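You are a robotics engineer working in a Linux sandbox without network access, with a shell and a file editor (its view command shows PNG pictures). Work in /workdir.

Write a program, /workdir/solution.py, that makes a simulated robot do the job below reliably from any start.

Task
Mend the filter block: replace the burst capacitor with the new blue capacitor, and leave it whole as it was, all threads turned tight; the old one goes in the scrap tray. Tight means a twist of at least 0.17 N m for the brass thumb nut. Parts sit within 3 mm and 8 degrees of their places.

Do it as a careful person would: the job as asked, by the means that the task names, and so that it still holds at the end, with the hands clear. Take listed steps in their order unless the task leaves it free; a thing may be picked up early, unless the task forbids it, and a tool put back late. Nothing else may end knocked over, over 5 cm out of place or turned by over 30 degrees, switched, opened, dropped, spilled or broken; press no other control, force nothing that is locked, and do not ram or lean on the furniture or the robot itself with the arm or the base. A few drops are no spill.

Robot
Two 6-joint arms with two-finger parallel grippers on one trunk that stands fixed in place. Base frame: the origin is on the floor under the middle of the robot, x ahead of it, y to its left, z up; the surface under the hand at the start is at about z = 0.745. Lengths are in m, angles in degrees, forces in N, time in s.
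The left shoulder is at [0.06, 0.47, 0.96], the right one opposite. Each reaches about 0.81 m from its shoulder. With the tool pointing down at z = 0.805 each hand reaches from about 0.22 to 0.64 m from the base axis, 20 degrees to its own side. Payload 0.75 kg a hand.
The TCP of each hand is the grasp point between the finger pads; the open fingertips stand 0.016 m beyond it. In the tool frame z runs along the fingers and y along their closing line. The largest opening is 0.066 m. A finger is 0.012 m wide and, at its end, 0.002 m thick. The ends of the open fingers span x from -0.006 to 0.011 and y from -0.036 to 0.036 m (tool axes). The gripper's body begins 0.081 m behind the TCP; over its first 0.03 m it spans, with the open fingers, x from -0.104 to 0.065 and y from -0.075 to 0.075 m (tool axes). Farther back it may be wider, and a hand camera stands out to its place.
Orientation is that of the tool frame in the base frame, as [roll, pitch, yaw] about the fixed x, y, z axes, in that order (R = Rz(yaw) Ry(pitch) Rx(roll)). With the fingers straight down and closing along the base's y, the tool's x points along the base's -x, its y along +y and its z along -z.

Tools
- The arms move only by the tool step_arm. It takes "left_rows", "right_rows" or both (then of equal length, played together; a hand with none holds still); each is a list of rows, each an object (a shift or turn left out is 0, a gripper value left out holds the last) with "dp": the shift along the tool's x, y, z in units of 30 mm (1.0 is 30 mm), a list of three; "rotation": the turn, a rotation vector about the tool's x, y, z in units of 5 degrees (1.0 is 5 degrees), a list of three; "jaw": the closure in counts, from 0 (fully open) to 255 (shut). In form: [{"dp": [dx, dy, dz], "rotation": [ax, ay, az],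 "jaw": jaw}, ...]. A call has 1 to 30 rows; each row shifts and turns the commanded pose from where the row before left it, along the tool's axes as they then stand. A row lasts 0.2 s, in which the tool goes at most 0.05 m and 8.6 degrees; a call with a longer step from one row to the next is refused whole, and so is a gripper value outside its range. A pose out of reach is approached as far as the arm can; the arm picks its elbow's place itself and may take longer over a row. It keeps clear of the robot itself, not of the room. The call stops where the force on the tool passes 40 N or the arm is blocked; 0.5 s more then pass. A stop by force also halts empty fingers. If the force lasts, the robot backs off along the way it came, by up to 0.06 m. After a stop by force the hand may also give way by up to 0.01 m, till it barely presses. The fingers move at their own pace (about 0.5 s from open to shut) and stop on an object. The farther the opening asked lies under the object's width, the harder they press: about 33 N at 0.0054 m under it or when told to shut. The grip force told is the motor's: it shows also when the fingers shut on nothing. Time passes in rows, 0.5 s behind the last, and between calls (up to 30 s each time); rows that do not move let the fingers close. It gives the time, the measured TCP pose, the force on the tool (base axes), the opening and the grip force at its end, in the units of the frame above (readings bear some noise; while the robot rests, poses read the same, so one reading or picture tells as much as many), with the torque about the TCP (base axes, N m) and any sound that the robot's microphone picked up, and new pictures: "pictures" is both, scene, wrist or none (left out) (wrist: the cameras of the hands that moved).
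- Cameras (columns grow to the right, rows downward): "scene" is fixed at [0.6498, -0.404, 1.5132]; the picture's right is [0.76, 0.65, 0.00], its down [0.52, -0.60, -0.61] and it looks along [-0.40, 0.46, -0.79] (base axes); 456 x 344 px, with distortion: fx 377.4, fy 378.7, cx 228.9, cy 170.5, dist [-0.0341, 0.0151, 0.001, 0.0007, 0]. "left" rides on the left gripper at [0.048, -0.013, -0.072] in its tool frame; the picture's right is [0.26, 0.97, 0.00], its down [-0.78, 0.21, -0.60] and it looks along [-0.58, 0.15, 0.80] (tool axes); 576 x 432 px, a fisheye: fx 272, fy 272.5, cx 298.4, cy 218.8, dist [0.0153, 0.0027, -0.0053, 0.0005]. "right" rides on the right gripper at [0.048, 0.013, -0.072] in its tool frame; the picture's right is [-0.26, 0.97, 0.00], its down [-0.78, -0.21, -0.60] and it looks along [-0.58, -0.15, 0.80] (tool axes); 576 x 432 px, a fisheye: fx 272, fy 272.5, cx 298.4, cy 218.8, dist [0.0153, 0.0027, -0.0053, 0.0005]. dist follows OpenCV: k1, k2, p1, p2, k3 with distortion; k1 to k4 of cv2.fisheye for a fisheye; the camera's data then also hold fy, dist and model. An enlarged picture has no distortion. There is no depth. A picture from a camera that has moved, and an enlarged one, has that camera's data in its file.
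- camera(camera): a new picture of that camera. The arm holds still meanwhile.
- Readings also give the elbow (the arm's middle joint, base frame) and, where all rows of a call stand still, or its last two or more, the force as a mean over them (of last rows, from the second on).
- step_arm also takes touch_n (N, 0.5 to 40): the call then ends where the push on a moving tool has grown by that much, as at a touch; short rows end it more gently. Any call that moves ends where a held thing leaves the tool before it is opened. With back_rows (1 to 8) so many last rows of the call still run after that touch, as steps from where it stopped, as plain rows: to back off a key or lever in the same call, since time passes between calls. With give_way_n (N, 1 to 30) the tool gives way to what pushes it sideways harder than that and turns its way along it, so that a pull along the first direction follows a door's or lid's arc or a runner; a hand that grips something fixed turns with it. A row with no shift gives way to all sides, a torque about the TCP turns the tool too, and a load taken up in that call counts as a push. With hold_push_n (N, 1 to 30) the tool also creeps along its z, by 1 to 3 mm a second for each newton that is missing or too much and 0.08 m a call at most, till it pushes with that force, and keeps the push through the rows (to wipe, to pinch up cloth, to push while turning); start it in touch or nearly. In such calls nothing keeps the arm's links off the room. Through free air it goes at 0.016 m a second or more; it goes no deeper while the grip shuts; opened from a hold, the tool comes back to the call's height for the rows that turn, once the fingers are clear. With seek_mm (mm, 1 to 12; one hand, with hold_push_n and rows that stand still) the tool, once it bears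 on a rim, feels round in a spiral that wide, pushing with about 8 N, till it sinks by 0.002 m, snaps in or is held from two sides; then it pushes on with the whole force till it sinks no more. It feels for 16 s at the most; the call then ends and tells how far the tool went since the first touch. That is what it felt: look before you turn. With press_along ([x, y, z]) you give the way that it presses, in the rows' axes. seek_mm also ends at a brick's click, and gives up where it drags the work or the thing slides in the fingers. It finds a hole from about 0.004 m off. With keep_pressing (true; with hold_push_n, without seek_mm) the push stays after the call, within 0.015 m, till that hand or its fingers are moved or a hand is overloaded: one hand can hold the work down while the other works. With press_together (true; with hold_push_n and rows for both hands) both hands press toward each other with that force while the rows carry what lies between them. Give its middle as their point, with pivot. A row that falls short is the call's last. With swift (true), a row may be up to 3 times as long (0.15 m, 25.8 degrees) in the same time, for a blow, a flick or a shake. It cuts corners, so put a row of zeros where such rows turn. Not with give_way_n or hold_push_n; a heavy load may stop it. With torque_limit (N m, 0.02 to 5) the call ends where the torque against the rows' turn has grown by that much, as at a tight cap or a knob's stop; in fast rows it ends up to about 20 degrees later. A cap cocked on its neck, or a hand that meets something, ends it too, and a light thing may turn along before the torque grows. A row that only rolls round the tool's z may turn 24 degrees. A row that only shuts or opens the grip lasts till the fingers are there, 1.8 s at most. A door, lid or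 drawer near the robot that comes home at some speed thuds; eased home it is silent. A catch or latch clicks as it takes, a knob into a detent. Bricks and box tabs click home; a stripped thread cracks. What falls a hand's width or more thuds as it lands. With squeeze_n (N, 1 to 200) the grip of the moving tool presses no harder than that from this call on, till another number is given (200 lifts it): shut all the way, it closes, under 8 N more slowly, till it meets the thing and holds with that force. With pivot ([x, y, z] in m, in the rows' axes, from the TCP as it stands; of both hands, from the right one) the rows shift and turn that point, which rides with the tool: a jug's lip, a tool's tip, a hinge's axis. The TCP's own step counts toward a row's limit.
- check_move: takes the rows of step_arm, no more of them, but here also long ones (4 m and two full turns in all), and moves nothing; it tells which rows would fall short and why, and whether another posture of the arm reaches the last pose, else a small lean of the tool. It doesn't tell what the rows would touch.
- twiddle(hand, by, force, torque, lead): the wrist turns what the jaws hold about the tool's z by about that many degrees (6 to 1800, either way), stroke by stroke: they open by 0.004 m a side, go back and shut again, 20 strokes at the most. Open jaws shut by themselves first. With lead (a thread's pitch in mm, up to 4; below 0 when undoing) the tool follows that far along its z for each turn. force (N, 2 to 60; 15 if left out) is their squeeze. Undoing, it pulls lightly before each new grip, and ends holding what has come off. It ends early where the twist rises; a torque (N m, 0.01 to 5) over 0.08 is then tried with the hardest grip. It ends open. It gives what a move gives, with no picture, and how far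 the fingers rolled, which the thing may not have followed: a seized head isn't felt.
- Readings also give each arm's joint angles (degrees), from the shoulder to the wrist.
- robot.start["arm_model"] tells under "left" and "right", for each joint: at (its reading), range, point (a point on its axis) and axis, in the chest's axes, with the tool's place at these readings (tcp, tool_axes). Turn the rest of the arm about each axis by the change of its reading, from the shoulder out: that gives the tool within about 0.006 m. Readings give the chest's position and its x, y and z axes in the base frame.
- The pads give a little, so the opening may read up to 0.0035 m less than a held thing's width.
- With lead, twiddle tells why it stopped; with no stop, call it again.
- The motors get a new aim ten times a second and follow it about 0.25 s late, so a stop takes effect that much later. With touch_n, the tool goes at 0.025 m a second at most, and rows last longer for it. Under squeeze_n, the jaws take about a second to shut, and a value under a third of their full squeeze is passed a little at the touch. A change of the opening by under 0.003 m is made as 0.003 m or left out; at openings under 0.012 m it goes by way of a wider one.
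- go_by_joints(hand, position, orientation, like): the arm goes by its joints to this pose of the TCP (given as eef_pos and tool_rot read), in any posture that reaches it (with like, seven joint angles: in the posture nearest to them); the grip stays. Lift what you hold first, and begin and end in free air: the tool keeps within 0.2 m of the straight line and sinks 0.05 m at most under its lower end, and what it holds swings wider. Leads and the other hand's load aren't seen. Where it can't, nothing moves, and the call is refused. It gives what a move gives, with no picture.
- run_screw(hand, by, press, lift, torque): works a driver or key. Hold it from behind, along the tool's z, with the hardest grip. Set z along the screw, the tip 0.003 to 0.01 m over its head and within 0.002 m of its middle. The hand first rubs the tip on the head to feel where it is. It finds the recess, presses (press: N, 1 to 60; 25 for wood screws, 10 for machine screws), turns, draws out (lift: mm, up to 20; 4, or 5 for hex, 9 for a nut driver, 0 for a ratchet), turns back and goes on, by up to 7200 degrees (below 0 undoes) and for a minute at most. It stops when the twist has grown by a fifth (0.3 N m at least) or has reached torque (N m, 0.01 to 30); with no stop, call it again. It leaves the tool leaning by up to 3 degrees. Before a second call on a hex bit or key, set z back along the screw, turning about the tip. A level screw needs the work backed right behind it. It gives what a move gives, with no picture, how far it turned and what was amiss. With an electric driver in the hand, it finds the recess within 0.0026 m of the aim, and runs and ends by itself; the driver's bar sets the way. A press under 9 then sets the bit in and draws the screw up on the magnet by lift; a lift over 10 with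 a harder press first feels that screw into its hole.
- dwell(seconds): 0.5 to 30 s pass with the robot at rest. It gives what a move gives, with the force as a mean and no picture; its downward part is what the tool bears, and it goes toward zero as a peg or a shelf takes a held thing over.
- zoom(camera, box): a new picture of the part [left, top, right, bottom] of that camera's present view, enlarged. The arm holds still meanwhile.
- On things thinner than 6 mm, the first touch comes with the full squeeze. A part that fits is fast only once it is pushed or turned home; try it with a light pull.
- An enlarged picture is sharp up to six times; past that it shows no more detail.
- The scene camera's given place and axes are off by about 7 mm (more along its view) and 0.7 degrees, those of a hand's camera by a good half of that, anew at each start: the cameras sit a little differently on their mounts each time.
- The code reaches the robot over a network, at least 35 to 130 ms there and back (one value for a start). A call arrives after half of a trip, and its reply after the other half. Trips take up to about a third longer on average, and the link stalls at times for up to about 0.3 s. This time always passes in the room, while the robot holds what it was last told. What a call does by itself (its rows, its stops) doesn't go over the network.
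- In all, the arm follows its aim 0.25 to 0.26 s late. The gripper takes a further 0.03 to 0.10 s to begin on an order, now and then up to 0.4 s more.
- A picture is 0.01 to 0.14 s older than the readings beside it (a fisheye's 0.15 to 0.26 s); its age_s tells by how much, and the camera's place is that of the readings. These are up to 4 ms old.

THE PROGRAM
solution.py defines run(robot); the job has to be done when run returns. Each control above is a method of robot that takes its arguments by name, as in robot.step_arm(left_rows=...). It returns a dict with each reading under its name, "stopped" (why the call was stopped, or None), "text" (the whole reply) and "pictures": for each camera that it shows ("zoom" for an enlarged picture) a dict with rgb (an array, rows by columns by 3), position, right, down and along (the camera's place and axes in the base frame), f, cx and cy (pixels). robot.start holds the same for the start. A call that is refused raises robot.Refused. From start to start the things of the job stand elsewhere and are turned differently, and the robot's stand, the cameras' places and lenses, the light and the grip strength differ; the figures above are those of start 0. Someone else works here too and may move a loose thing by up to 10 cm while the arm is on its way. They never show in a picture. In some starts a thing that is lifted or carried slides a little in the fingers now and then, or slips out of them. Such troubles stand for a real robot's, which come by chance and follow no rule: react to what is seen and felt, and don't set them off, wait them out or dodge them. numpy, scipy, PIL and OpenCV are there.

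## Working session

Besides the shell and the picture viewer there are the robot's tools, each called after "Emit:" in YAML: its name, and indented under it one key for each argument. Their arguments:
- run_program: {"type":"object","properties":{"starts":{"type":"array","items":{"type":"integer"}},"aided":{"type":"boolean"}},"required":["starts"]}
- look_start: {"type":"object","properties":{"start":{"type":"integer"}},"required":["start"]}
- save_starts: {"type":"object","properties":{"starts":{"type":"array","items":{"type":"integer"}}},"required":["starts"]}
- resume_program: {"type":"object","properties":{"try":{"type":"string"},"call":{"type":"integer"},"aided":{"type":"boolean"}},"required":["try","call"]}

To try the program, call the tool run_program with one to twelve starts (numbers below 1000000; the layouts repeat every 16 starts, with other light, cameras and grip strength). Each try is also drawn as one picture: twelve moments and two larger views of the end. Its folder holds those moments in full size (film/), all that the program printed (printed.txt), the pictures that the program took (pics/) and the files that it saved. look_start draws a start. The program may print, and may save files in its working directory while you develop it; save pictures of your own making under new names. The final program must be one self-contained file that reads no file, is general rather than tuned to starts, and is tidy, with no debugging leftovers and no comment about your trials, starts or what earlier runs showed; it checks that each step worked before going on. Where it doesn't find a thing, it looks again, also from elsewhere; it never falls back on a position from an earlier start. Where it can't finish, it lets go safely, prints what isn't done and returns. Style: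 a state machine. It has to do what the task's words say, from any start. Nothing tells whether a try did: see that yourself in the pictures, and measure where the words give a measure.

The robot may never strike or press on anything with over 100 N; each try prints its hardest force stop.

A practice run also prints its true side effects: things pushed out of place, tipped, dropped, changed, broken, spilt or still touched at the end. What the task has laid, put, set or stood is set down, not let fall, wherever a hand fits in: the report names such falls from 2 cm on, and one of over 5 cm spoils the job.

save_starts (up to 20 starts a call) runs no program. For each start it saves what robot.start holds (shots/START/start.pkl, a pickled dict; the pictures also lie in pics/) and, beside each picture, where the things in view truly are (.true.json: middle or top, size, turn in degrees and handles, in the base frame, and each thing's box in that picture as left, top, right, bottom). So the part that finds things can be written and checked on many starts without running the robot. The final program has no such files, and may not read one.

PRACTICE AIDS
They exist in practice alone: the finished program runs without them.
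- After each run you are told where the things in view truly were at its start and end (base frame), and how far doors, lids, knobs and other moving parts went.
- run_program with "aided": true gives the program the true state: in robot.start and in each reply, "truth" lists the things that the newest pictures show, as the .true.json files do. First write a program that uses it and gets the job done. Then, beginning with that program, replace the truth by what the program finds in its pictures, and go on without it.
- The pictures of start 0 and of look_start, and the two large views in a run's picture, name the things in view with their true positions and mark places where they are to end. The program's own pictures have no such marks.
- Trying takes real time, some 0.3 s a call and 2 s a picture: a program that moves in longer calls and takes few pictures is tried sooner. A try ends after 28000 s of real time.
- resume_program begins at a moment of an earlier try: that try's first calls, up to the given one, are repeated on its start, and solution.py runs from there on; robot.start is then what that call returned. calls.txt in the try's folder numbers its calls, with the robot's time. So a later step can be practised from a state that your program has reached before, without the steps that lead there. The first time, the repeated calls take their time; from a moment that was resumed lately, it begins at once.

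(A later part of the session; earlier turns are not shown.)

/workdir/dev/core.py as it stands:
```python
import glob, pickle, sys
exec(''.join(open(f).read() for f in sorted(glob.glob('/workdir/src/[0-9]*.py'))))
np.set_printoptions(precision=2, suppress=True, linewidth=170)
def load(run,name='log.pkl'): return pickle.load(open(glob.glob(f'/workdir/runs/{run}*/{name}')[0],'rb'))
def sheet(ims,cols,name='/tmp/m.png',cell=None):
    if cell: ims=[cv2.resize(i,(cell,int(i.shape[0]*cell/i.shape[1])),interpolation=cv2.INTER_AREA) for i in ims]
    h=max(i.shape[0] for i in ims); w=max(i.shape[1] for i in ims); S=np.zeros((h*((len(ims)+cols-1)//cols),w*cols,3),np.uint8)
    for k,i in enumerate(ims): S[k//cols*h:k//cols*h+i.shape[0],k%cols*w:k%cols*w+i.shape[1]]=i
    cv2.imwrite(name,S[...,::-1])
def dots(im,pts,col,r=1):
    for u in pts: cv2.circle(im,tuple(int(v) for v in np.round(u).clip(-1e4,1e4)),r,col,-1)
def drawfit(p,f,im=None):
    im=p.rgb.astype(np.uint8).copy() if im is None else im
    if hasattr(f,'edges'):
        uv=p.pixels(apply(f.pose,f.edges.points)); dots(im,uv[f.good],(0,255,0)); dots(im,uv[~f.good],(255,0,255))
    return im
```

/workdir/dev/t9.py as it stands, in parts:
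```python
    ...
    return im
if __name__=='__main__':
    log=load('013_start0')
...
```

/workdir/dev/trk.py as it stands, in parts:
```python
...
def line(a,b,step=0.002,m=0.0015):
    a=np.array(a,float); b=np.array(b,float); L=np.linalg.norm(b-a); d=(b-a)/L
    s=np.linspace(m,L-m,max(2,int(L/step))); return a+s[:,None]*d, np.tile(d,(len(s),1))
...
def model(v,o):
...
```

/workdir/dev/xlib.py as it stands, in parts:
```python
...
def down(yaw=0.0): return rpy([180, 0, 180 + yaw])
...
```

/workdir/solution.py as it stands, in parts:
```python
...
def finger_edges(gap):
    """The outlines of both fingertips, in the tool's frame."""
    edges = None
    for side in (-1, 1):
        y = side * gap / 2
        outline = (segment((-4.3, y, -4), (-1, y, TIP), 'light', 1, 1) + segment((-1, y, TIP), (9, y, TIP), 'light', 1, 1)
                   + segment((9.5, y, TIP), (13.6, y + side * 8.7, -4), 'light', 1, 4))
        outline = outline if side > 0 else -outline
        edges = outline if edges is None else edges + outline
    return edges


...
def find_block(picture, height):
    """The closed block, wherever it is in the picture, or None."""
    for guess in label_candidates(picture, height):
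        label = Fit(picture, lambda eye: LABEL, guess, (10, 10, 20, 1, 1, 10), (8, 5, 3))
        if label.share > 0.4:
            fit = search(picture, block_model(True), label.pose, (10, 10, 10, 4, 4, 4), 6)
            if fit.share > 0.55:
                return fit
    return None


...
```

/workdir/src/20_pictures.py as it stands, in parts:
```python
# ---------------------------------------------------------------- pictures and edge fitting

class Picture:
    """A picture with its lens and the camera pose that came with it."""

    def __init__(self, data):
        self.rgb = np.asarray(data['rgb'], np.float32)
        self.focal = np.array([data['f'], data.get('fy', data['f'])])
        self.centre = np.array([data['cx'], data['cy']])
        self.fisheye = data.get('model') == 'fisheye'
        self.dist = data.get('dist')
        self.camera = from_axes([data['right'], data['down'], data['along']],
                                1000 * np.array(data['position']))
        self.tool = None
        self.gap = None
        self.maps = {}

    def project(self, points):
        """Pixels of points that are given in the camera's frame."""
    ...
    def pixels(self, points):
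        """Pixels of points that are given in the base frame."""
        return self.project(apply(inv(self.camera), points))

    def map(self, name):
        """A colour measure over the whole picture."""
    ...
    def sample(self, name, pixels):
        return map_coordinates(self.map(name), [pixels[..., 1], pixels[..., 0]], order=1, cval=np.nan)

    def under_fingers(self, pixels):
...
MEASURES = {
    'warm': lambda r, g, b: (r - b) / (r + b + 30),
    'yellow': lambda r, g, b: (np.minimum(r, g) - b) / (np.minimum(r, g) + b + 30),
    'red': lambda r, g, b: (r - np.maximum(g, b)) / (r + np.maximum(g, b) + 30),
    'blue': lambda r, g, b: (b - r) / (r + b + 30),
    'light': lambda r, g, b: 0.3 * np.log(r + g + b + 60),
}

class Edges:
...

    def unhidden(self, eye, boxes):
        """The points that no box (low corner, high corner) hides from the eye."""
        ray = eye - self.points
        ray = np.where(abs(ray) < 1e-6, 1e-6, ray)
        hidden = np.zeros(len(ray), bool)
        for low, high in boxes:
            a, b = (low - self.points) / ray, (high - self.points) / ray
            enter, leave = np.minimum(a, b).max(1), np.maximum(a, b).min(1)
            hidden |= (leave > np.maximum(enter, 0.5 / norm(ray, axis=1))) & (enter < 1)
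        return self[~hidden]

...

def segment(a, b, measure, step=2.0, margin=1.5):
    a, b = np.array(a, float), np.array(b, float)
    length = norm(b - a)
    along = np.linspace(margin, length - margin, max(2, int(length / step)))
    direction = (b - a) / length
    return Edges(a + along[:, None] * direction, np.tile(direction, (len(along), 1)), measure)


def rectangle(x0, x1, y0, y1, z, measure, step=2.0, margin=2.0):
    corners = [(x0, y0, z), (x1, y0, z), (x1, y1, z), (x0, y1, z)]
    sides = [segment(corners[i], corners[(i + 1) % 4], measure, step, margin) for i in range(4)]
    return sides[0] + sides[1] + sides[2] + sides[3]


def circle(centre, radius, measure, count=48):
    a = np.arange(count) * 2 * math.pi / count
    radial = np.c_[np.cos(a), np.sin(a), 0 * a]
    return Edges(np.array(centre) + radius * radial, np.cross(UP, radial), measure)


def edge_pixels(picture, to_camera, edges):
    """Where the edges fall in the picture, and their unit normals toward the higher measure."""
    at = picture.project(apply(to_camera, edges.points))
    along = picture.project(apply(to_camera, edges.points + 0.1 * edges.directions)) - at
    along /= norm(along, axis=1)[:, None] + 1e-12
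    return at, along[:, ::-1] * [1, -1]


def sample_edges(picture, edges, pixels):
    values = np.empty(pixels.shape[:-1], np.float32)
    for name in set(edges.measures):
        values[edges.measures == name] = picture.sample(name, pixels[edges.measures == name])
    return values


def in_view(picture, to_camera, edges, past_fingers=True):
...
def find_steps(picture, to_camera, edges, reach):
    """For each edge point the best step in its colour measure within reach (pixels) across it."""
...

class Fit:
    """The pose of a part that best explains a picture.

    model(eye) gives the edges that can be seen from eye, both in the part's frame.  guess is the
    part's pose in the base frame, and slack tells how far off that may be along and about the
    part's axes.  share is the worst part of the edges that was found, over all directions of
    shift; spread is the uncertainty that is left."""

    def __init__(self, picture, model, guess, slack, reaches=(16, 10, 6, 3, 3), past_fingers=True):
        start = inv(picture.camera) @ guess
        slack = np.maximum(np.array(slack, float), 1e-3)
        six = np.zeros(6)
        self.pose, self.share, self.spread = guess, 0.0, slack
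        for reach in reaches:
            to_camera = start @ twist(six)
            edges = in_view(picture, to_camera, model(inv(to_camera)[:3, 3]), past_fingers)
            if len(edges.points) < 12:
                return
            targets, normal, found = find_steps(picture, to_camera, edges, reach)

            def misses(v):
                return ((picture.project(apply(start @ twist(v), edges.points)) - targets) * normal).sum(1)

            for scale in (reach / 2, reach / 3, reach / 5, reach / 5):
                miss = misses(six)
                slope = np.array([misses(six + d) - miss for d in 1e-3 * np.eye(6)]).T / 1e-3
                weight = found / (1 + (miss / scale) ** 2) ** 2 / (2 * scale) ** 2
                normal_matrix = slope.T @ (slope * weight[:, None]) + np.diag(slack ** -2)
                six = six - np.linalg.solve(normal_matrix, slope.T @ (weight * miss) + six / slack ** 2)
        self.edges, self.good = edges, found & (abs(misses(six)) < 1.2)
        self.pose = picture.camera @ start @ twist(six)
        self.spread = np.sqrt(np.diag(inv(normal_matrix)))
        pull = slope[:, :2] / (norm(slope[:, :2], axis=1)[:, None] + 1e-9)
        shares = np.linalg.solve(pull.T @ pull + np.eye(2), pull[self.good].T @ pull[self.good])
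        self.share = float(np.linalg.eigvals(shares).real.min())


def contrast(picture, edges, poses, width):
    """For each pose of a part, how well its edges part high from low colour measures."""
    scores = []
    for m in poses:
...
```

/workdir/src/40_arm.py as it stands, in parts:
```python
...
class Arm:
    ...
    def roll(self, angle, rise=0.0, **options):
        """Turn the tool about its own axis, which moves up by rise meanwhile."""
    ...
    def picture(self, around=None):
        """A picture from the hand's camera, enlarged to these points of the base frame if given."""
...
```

View /tmp/m.png

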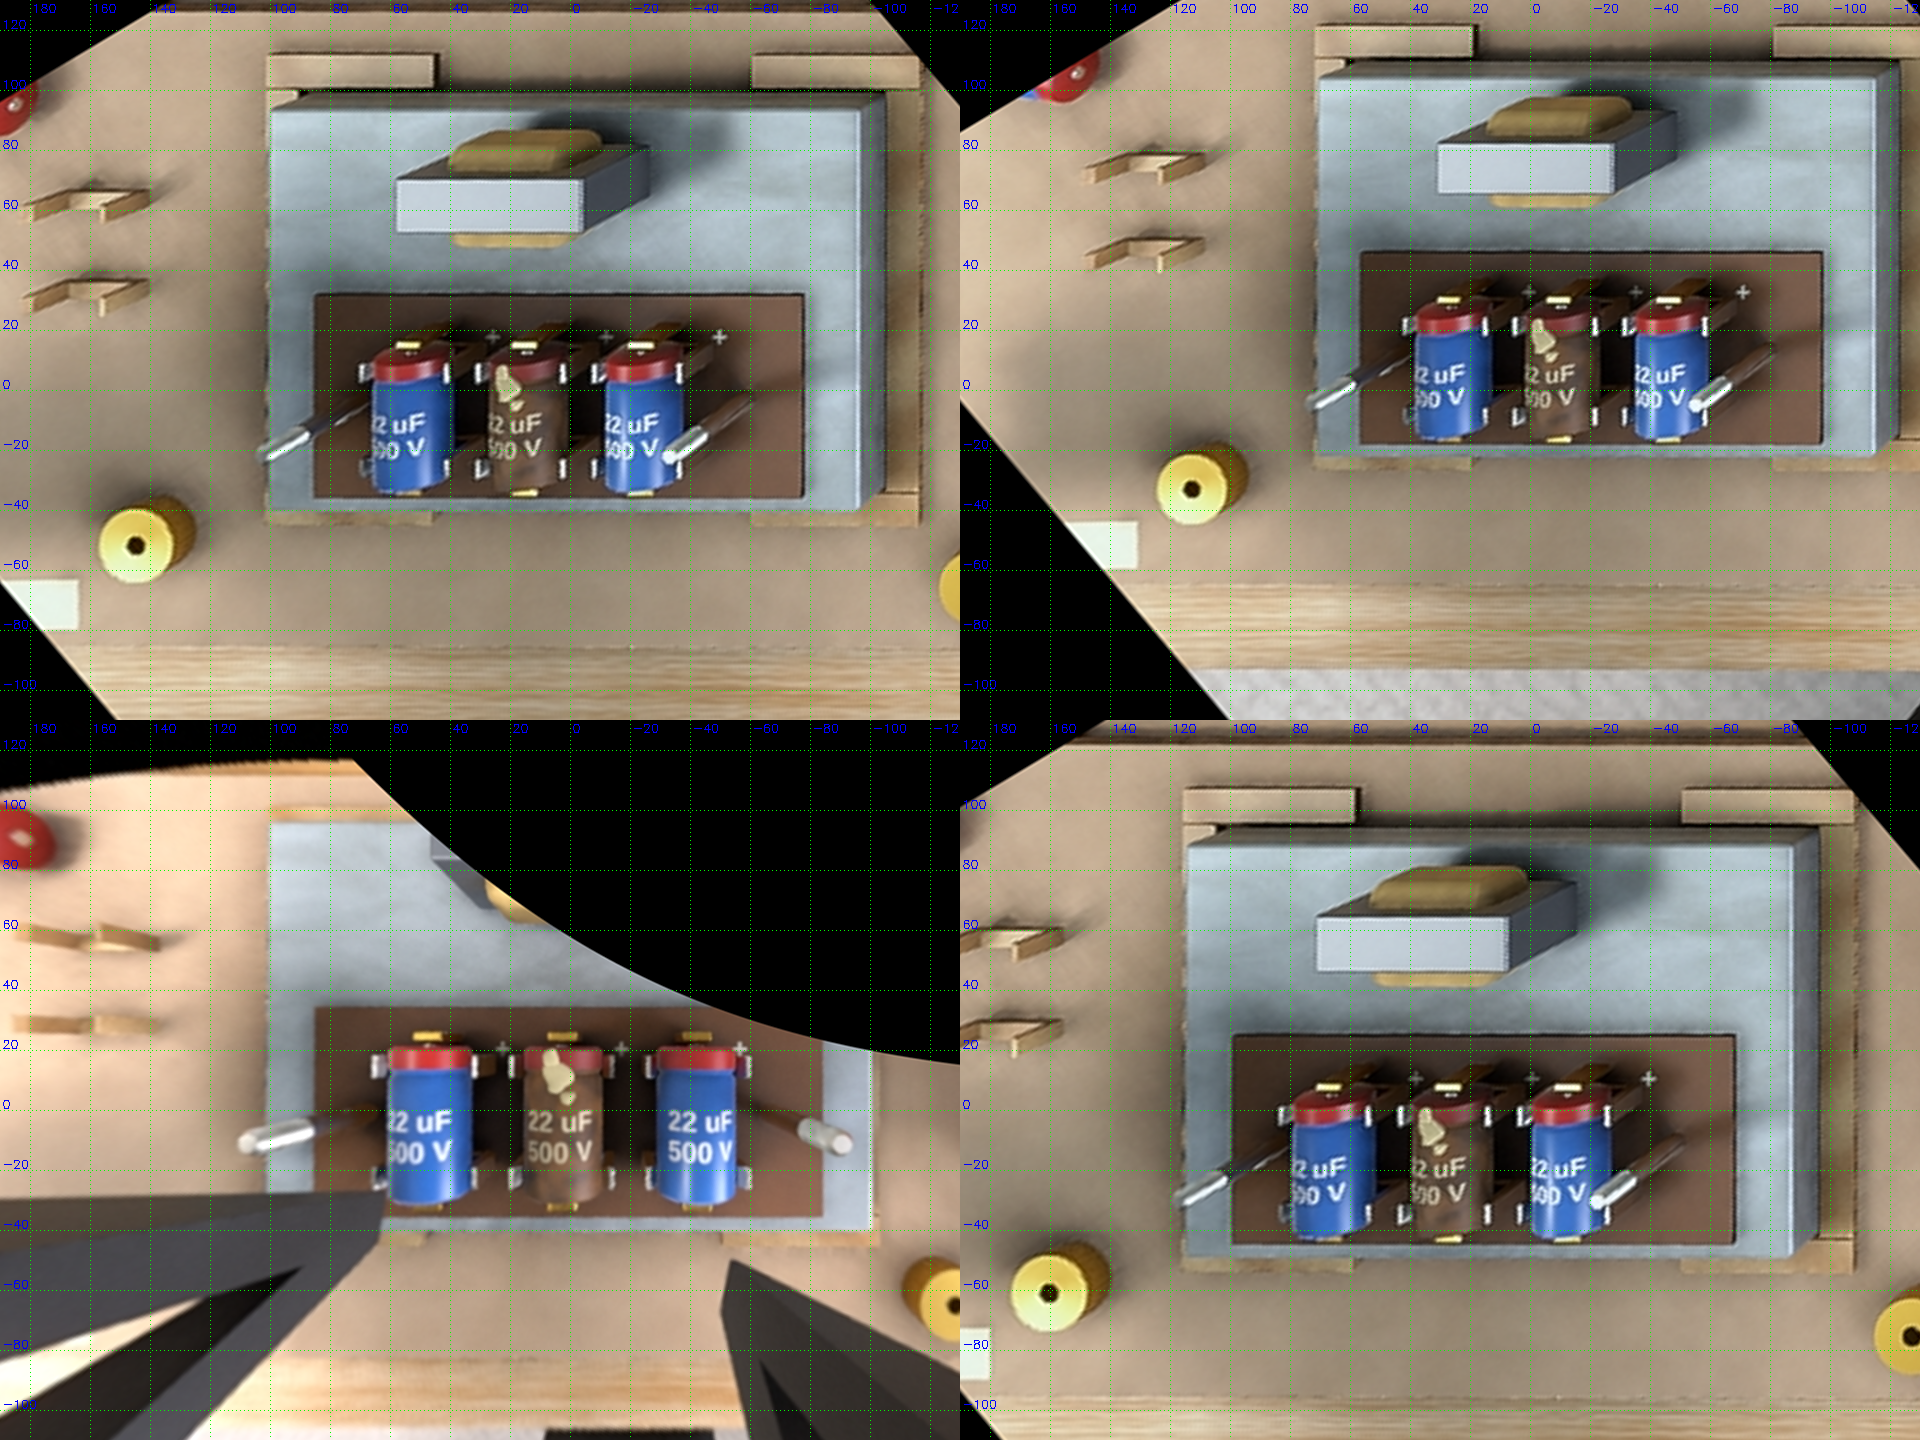

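```bash
cd /workdir; cp -r src dev/src_v0; cat > src/10_geometry.py <<'EOF'
"""Replace the burst capacitor of the filter block and close the block again.

Lengths are in mm and angles in degrees, and places are counted from the middle of the closed
cover's top, with x toward the choke.  The motor readings are too coarse for the job, so every fine
move is steered by fitting edge models of the parts to the pictures of the hand cameras.
"""
import itertools
import math

import cv2
import numpy as np
from scipy.ndimage import gaussian_filter1d, map_coordinates
from scipy.spatial.transform import Rotation

inv = np.linalg.inv
norm = np.linalg.norm
SAME = np.eye(4)
X, Y, UP = np.eye(3)


class Trouble(Exception):
    """A step did not work."""


# ---------------------------------------------------------------- rigid poses and solids

def pose(turn=None, place=(0, 0, 0)):
    m = np.eye(4)
    m[:3, 3] = place
    if turn is not None:
        m[:3, :3] = turn
    return m


def shift(x=0.0, y=0.0, z=0.0):
    return pose(place=(x, y, z))


def rot(vector):
    return Rotation.from_rotvec(vector, degrees=True).as_matrix()


def rotvec(matrix):
    return Rotation.from_matrix(matrix[:3, :3]).as_rotvec(degrees=True)


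def spin(angle, axis=UP):
    return pose(rot(angle * axis))


def apply(m, points):
    return np.asarray(points, float) @ m[:3, :3].T + m[:3, 3]


def difference(target, now):
    """The shift and the turn, in the outer frame's axes, that lead from one pose to another."""
    return np.r_[target[:3, 3] - now[:3, 3], rotvec(target[:3, :3] @ now[:3, :3].T)]


def displaced(m, six):
    return pose(rot(six[3:]) @ m[:3, :3], m[:3, 3] + six[:3])


def distance(a, b):
    """How far apart two poses are, as seen from above."""
    return norm(a[:2, 3] - b[:2, 3])


def from_axes(axes, place):
    u, _, v = np.linalg.svd(np.array(axes, float).T)
    return pose(u @ v, place)


def heading(m):
    return math.degrees(math.atan2(m[1, 0], m[0, 0]))


def lean(m):
    """How far the z axis of a pose is from plumb."""
    return math.degrees(math.acos(min(abs(m[2, 2]), 1.0)))


def levelled(m):
    return shift(*m[:3, 3]) @ spin(heading(m))


def wrap(angle, period=360.0):
    return (angle + period / 2) % period - period / 2


def downward(place, yaw=0.0):
    """A tool pose with the fingers down; at yaw 0 they close along y and the camera is at -x."""
    return pose(rot(yaw * UP) @ np.diag([-1.0, 1.0, -1.0]), place)


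class Solid:
    """A box between two corners, with its edges rounded."""

    def __init__(self, low, high, rounding=0.0, frame=SAME):
        self.low, self.high = np.array(low, float), np.array(high, float)
        self.rounding, self.frame, self.inward = rounding, frame, inv(frame)

    def moved(self, m):
        return Solid(self.low, self.high, self.rounding, m @ self.frame)

    def clearance(self, points):
        p = apply(self.inward, points)
        out = np.maximum(self.low - p, p - self.high) + self.rounding
        return norm(np.maximum(out, 0), axis=-1) + np.minimum(out.max(-1), 0) - self.rounding

    def hides(self, points, eye):
        """Which of the points cannot be seen from the eye."""
        p = apply(self.inward, points)
        ray = apply(self.inward, eye) - p
        ray = np.where(abs(ray) < 1e-6, 1e-6, ray)
        a, b = (self.low + self.rounding / 4 - p) / ray, (self.high - self.rounding / 4 - p) / ray
        enter, leave = np.minimum(a, b).max(1), np.maximum(a, b).min(1)
        return (leave > np.maximum(enter, 1.5 / norm(ray, axis=1))) & (enter < 1)


EOF
python3 - <<'EOF'
s=open('/workdir/src/20_pictures.py').read()
s=s.replace('''    def __init__(self, data):
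        self.rgb''','''    def __init__(self, data, origin):
        self.rgb''')
s=s.replace('''        self.camera = from_axes([data['right'], data['down'], data['along']],
                                1000 * np.array(data['position']))''','''        self.camera = inv(origin) @ from_axes([data['right'], data['down'], data['along']],
                                              1000 * np.array(data['position']))''')
s=s.replace('''        """Pixels of points that are given in the base frame."""
        return self.project(apply(inv(self.camera), points))

''','''        return self.project(apply(inv(self.camera), points))

''')
s=s.replace("""    'warm': lambda r, g, b: (r - b) / (r + b + 30),
""","""    'warm': lambda r, g, b: (r - b) / (r + b + 30),
    'blue': lambda r, g, b: (b - r) / (r + b + 30),
""").replace("""    'blue': lambda r, g, b: (b - r) / (r + b + 30),
    'light': lambda r, g, b: 0.3 * np.log(r + g + b + 60),
""","""    'dark': lambda r, g, b: -0.3 * np.log(r + g + b + 60),
""")
i=s.index('    def unhidden('); j=s.index('def segment(')
s=s[:i]+'''    def unhidden(self, eye, solids):
        hidden = np.zeros(len(self.points), bool)
        for solid in solids:
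            hidden |= solid.hides(self.points, eye)
        return self[~hidden]

    def outline(self, eye, depth=None):
        """What is seen of an upright body that has this anticlockwise rim: the far side of the rim
        and, if its depth is given, the near side of its foot."""
        near = ((eye - self.points) * np.cross(self.directions, UP)).sum(1) > 0
        return self[~near] if depth is None else self[~near] + self[near].moved(shift(z=-depth))


'''+s[j:]
s=s.replace('''def circle(centre, radius, measure, count=48):
    a = np.arange(count) * 2 * math.pi / count
''','''def circle(centre, radius, measure, count=48, first=0.0, sweep=2 * math.pi):
    a = first + (np.arange(count) + 0.5) * sweep / count
''')
i=s.index('class Fit:')
s=s[:i]+'''class Fit:
    """The pose of a part that best explains a picture.

    model(eye) gives the edges that can be seen from eye, both in the part's frame.  slack tells how
    far the guess may be off along the part's axes and about them, through pivot.  share is the worst
    part of the edges that was found, over all directions of shift; spread is the uncertainty left."""

    def __init__(self, picture, model, guess, slack, pivot=(0, 0, 0), reaches=(16, 10, 6, 3, 3), past_fingers=True):
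        start = inv(picture.camera) @ guess
        slack = np.maximum(np.array(slack, float), 1e-3)

        def placed(v):
            turn = rot(v[3:])
            return start @ pose(turn, v[:3] + pivot - turn @ pivot)

        six = np.zeros(6)
        self.pose, self.share, self.spread = guess, 0.0, slack
        for reach in reaches:
            to_camera = placed(six)
            edges = in_view(picture, to_camera, model(inv(to_camera)[:3, 3]), past_fingers)
            if len(edges.points) < 20:
                return
            targets, normal, found = find_steps(picture, to_camera, edges, reach)

            def misses(v):
                return ((picture.project(apply(placed(v), edges.points)) - targets) * normal).sum(1)

            for scale in (reach / 2, reach / 3, reach / 5, reach / 5):
                miss = misses(six)
                slope = np.array([misses(six + d) - miss for d in 1e-3 * np.eye(6)]).T / 1e-3
                weight = found / (1 + (miss / scale) ** 2) ** 2 / (2 * scale) ** 2
                normal_matrix = slope.T @ (slope * weight[:, None]) + np.diag(slack ** -2)
                six = six - np.linalg.solve(normal_matrix, slope.T @ (weight * miss) + six / slack ** 2)
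        self.edges, self.good = edges, found & (abs(misses(six)) < 1.2)
        self.pose = picture.camera @ placed(six)
        self.spread = np.sqrt(np.diag(inv(normal_matrix)))
        pull = slope[:, :2] / (norm(slope[:, :2], axis=1)[:, None] + 1e-9)
        shares = np.linalg.solve(pull.T @ pull + np.eye(2), pull[self.good].T @ pull[self.good])
        self.share = float(np.linalg.eigvals(shares).real.min())


def contrast(picture, edges, poses, width):
    """For each pose of a part, how well its edges part high from low colour measures."""
    scores = []
    for m in poses:
        at, normal = edge_pixels(picture, inv(picture.camera) @ m, edges)
        sides = sample_edges(picture, edges, at[:, None] + normal[:, None] * np.array([[width], [-width]]))
        scores.append(np.nan_to_num(sides[:, 0] - sides[:, 1]).clip(-0.15, 0.15).mean())
    return np.array(scores)


def search(picture, model, guess, slack, span, enough=0.7, **options):
    """Like Fit, for a guess that may be off by up to span along the part's x and y."""
    best = Fit(picture, model, guess, slack, **options)
    if best.share >= enough:
        return best
    to_camera = inv(picture.camera) @ guess
    edges = in_view(picture, to_camera, model(inv(to_camera)[:3, 3]), options.get('past_fingers', True))
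    if len(edges.points) < 20:
        return best
    step = span / 6
    grid = np.mgrid[-6:7, -6:7].reshape(2, -1).T * step
    depth = np.median(norm(apply(to_camera, edges.points), axis=1))
    scores = contrast(picture, edges, [guess @ shift(*g) for g in grid], max(3.0, step * picture.focal[0] / depth))
    for _ in range(4):
        top = grid[scores.argmax()]
        scores[norm(grid - top, axis=1) < 1.5 * step] = -1
        fit = Fit(picture, model, guess @ shift(*top), slack, **options)
        if fit.share > best.share + 0.05:
            best = fit
        if best.share >= enough:
            break
    return best


def colours(picture, measure, points):
    """A colour measure at points of the room; nan where they are not in view."""
    local = apply(inv(picture.camera), points)
    at = picture.project(local)
    values = picture.sample(measure, at)
    values[(local[..., 2] < 0.42 * norm(local, axis=-1)) | picture.under_fingers(at)] = np.nan
    return values


def level_grid(x0, x1, y0, y1, z, cell):
    x, y = np.mgrid[x0:x1 + cell / 2:cell, y0:y1 + cell / 2:cell]
    return np.dstack([x, y, np.full(x.shape, z, float)])


def likely_poses(picture, patches, area, height, yaws, count=5):
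    """Level poses in an area at which the patches (measure, x0, x1, y0, y1) of a part stand out
    from what lies around them, with their scores, best first."""
    cell = 2.0
    grid = level_grid(*area, height, cell)
    half = cell * math.ceil(max(math.hypot(max(-x0, x1), max(-y0, y1)) + 14 for _, x0, x1, y0, y1 in patches) / cell)
    near = level_grid(-half, half, -half, half, 0, cell)
    scores = np.zeros((len(yaws), *grid.shape[:2]), np.float32)
    for measure, x0, x1, y0, y1 in patches:
        plan = colours(picture, measure, grid)
        if np.isnan(plan).all():
            return []
        plan = np.nan_to_num(plan - np.nanmedian(plan))
        for k, yaw in enumerate(yaws):
            out = Solid((x0, y0, -99), (x1, y1, 99), frame=spin(yaw)).clearance(near)
            inside, around = out <= 0, (out > 4) & (out < 12)
            kernel = inside / inside.sum() - 1.5 * around / around.sum()
            scores[k] += cv2.filter2D(plan, -1, kernel.astype(np.float32), borderType=cv2.BORDER_CONSTANT)
    found = []
    for _ in range(count):
        k, i, j = np.unravel_index(scores.argmax(), scores.shape)
        found.append((scores[k, i, j], shift(*grid[i, j]) @ spin(yaws[k])))
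        scores[:, max(i - 9, 0):i + 10, max(j - 9, 0):j + 10] = -9
    return found


'''
open('/workdir/src/20_pictures.py','w').write(s)
EOF
cat > src/30_parts.py <<'EOF'
# ---------------------------------------------------------------- the hand and the block

OPEN = 66.0
TIP = 16.0                      # the fingertips stand so far beyond the TCP
# Cross-sections of a finger from its tip up, with y counted from its inner face.
FINGER_SOLID = np.array([[(x0, 0, z), (x1, 0, z), (x1, y, z), (x0, y, z)] for x0, x1, y, z in (
    (-1.5, 9.5, 1.5, 16), (-4.5, 13.5, 9, -4), (-7, 19, 18, -25), (-9, 24, 34, -33), (-12, 24, 45, -55))], float)
FINGER_POINTS = np.array([(1 - u) * a + u * b for a, b in zip(FINGER_SOLID, FINGER_SOLID[1:]) for u in (0, 0.33, 0.67)])
FINGER_POINTS = np.vstack([*FINGER_POINTS, *(FINGER_POINTS + np.roll(FINGER_POINTS, 1, axis=1)) / 2])
BODY_POINTS = np.vstack([*level_grid(-104, 64, -72, 72, -81, 24), *level_grid(36, 68, -32, 32, -62, 16)])

TABLE_Z, BOARD_Z, PLATE_Z, DECK_Z = -73.0, -61.0, -37.5, -35.6
BLOCK_HEIGHT = 745.0 - TABLE_Z  # over the floor
BOARD = (-97.0, 123.0, -310.0, 310.0)
STUD_Y, STUD_TOP = 64.0, 12.0
SLOTS, SLOT_Z = (-38.0, 0.0, 38.0), -21.0
PITCH, THREAD = 1.0, 5.5        # a nut leaves its thread so high over the cover

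GROUND = Solid((-999, -999, -200), (999, 999, BOARD_Z - 2))
CHOKE = Solid((57, -30, -40), (90, 30, 6))
STUDS = [Solid((-3, y - 3, DECK_Z), (3, y + 3, STUD_TOP), 3) for y in (-STUD_Y, STUD_Y)]
FIXTURES = [Solid((-40, -100, BOARD_Z), (96, 100, PLATE_Z), 2), CHOKE, *STUDS,
            Solid((-52, 58, BOARD_Z), (108, 112, -54)), Solid((-52, -112, BOARD_Z), (108, -58, -54)),   # cleats
            Solid((24, 140, BOARD_Z), (66, 180, -38))]                                                  # wooden rest

LABEL = rectangle(-13.13, 13.13, -35.2, 35.2, 0.3, 'warm')
DECK = rectangle(-33.85, 33.85, -81.7, 81.7, -35.4, 'warm', 3, 3)
PLATE = rectangle(-40, 96, -100.05, 100.05, -40.2, 'blue', 3, 4)


def hand_points(gap):
    finger = FINGER_POINTS + [0, gap / 2, 0]
    return np.vstack([finger, finger * [1, -1, 1], BODY_POINTS])


def finger_edges(gap):
    """The outlines of both fingertips, in the tool's frame."""
    sides = []
    for y, flare in ((-gap / 2, -8.7), (gap / 2, 8.7)):
        sides.append(segment((-4.3, y, -4), (-1, y, TIP), 'dark', 1, 1) + segment((-1, y, TIP), (9, y, TIP), 'dark', 1, 1)
                     + segment((9.5, y, TIP), (13.6, y + flare, -4), 'dark', 1, 4))
    return sides[0] + -sides[1]


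def block_edges(eye, covered, solids):
    edges = DECK.outline(eye, 1.8) + PLATE.outline(eye)
    return (edges + LABEL if covered else edges).unhidden(eye, [CHOKE, *solids])


def find_block(picture):
    """The closed block, wherever it is in the picture, or None."""
    area = (0, 800, -500, 500)
    for _, guess in likely_poses(picture, Cover.patches, area, 0, range(-90, 90, 10), 3):
        for turn in (0, 180):
            label = Fit(picture, lambda eye: LABEL, guess @ spin(turn), (10, 10, 20, 1, 1, 10), reaches=(8, 5, 3))
            if label.share > 0.4:
                fit = search(picture, lambda eye: block_edges(eye, True, Cover.solids), label.pose, (10, 10, 10, 4, 4, 4), 6)
                if fit.share > 0.55:
                    return fit.pose
    return None


# ---------------------------------------------------------------- the loose parts

class Part:
    """A loose part: how it looks, how it is held, and where it is.

    rest: the height of its origin over what it lies on; patches: coloured areas at the height
    patch_z; pinch: the point between the pads, in the part's frame and in the tool's; width and
    opening: the gap when it is held and before; lift: how far it has to go straight up or down."""

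    def __init__(self, name, home=None):
        self.name, self.home = name, home
        self.pose = home
        self.seated = home is not None
        self.arm = self.held = None         # the arm that holds it, and its pose in that arm's tool

    @property
    def place(self):
        return self.pose if self.arm is None else self.arm.pose @ self.held

    def alike(self, at):
        """The poses that cannot be told from this one."""
        return [at]

    def grips(self):
        """The tool poses, in the part's frame, in which it can be held."""
        in_part, in_tool = self.pinch
        return [shift(*in_part) @ spin(yaw) @ spin(angle, Y) @ downward((0, 0, 0)) @ shift(*-np.array(in_tool))
                for yaw in self.grip_yaws for angle in (0, -6, 6, -12, 12, -18, 18)]


class Nut(Part):
    rest, patch_z, yaws = 0.0, 8.0, (0,)
    patches = [('yellow', -10, 10, -10, 10)]
    solids = [Solid((-12.5, -12.5, 0), (12.5, 12.5, 11), 4)]
    pinch, grip_yaws = ((0, 0, 5.5), (0, 0, 12.5)), (0,)
    width, opening, lift = 23.0, 38.0, 18.0
    RIM = circle((0, 0, 10.7), 12.6, 'yellow')
    HOLE = circle((0, 0, 11), 3.2, 'dark', 16)

    def __init__(self, name, home):
        super().__init__(name, home)
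        self.turns = 0.0                    # by which it is undone

    def edges(self, eye):
        return self.RIM.outline(eye, 10.4) + self.HOLE

    def alike(self, at):
        return [levelled(at) @ spin(yaw - heading(at)) for yaw in range(0, 360, 30)]


class Cover(Part):
    rest, patch_z, yaws = 36.0, 0.0, range(-90, 90, 10)
    patches = [('yellow', -12, 12, -34, 34)]
    solids = [Solid((-29, -76, -36), (29, 76, 0), 2)]
    pinch, grip_yaws = ((0, 0, -9), (2, 0, 9)), (-90, 90)
    width, opening, lift = 57.5, OPEN, 30.0

    def edges(self, eye):
        return LABEL + circle((0, -STUD_Y, 0), 3.5, 'dark', 12) + circle((0, STUD_Y, 0), 3.5, 'dark', 12)


class Capacitor(Part):
    """Its x axis points to the red end."""
    rest, patch_z, yaws = 11.0, 3.0, range(0, 360, 15)
    solids = [Solid((-25, -11, -11), (25, 11, 11), 11)]
    pinch, grip_yaws = ((0, 0, 0), (2, 0, 11)), (0, 180)
    width, opening, lift = 21.0, 31.0, 25.0

    def __init__(self, name, colour, home=None):
        super().__init__(name, home)
        self.colour = colour
        self.patches = [(colour, -19, 13, -9, 9), ('red', 15, 21, -9, 9)]

    def edges(self, eye):
        middle = math.atan2(eye[2], eye[1])
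        half = math.acos(min(11 / math.hypot(eye[1], eye[2]), 0.9))

        def arc(x, radius, measure, first, sweep):
            ring = circle((0, 0, x), radius, measure, 12, first + 0.25, sweep - 0.5)
            return ring.moved(pose([[0, 0, 1], [1, 0, 0], [0, 1, 0]]))

        edges = arc(15.1, 11, 'red', middle - half, 2 * half) + -arc(-20.4, 10.6, 'blue', middle - half, 2 * half)[[]]
        for sign in (-1, 1):
            y, z = 11 * math.cos(middle + sign * half), 11 * math.sin(middle + sign * half)
            side = segment((-19, y, z), (13, y, z), self.colour, 1.5) + segment((15, y, z), (20, y, z), 'red', 1.5, 1)
            edges = edges + (side if sign < 0 else -side)
        edges = edges + arc(-20.4, 10.6, self.colour, middle - half, 2 * half)
        if eye[0] > 21:
            return edges + arc(20.4, 10.6, 'red', middle + half, 2 * math.pi - 2 * half)
        return edges + -arc(20.4, 10.6, 'red', middle - half, 2 * half)

    def alike(self, at):
        return [at @ spin(angle, X) for angle in (0, -4, 4, -8, 8, -12, 12, -16, 16, -20, 20)]


class Tray(Part):
    """Its origin lies in the middle of its floor."""
    rest, patch_z, yaws = 4.0, 10.0, range(-90, 90, 10)
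    patches = [('red', -44, 44, -54, 54)]
    solids = [Solid((-50, -60, -4), (-45, 60, 21)), Solid((45, -60, -4), (50, 60, 21)),
              Solid((-50, -60, -4), (50, -55, 21)), Solid((-50, 55, -4), (50, 60, 21))]
    RIM = rectangle(-50, 50, -60, 60, 21, 'red', 3, 8)

    def edges(self, eye):
        return self.RIM.outline(eye, 25)


EOF
sed -i "s/ + -arc(-20.4, 10.6, 'blue', middle - half, 2 \* half)\[\[\]\]//" src/30_parts.py
cd dev; cat > t10.py <<'EOF'
from core import *
import json
def arrows(p,f,im):
    if not hasattr(f,'edges'): return im
    at,n=edge_pixels(p,inv(p.camera)@f.pose,f.edges)
    for a,m,g in zip(at,n,f.good):
        cv2.line(im,tuple(np.round(a).astype(int)),tuple(np.round(a+3*m).astype(int)),(0,255,0) if g else (255,0,255),1)
    return im
if __name__=='__main__':
    log=load('014'); ims=[]
    O=shift(372,30,818)
    for i in (-5,-2):
        p=Picture(log[i][3]['pictures']['right'],O); z=Picture(log[i+1][3]['pictures']['zoom'],O)
        caps=[s.moved(shift(0,y,SLOT_Z)) for y in SLOTS for s in Capacitor.solids]
        f=search(p,lambda e:block_edges(e,False,caps),SAME,(10,10,10,4,4,4),18); print(f.share,f.spread)
        im=arrows(p,f,p.rgb.astype(np.uint8).copy()); zi=z.rgb.astype(np.uint8).copy()
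        for y in SLOTS:
            c=Capacitor('c','blue' if y else 'dark')
            g=Fit(p,c.edges,f.pose@shift(0,y,SLOT_Z),(3,3,3,.01,3,3),reaches=(8,5,3,3)); print(y,g.share,difference(inv(f.pose)@g.pose,shift(0,y,SLOT_Z)),g.spread)
            arrows(p,g,im); arrows(z,g,zi)
        for y,x in ((152,-56),(-135,-69)):
            n=Nut('n',None); g=search(p,n.edges,f.pose@shift(x,y,-61),(3,3,3,.1,.1,.1),8); print('nut',g.share,(inv(f.pose)@g.pose)[:3,3]); arrows(p,g,im)
        ims+=[im,zi]
    sheet([cv2.resize(i,None,fx=1.5,fy=1.5) for i in ims],2)
EOF
python3 t10.py
```

```text
0.852200329124171 [0.19 0.21 0.22 0.15 0.21 0.07]
-38.0 0.19752625689817016 [ 0.49 -1.07  0.85 -0.    0.33 -1.2 ] [0.39 0.42 1.59 0.01 2.28 1.92]
0.0 0.45086853939389704 [ 0.05 -0.96  3.9   0.   -0.23  0.28] [0.43 0.61 1.42 0.01 2.32 1.31]
38.0 0.06653916787002621 [ 0.3   0.05  1.65 -0.    0.34  0.74] [0.4  1.07 1.48 0.01 2.59 1.84]
nut 0.8436610597926266 [-56.4  153.85 -59.88]
nut 0.0 [ -69. -135.  -61.]
0.8251278821296789 [0.23 0.51 0.2  0.33 0.27 0.09]
-38.0 0.20024982984888873 [ 0.34  2.    0.97  0.   -0.51 -0.69] [0.25 0.41 1.31 0.01 1.24 1.  ]
0.0 0.5059750810380822 [ 0.47 -0.36  2.32 -0.   -0.14 -0.22] [0.2  0.18 1.1  0.01 1.22 0.6 ]
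38.0 0.026563551242165896 [ 0.3  -0.62  1.44  0.    0.02 -0.44] [0.22 0.71 0.96 0.01 1.05 1.36]
nut 0.0 [-56. 152. -61.]
nut 0.7599624770385511 [ -70.3  -135.75  -60.8 ]
```

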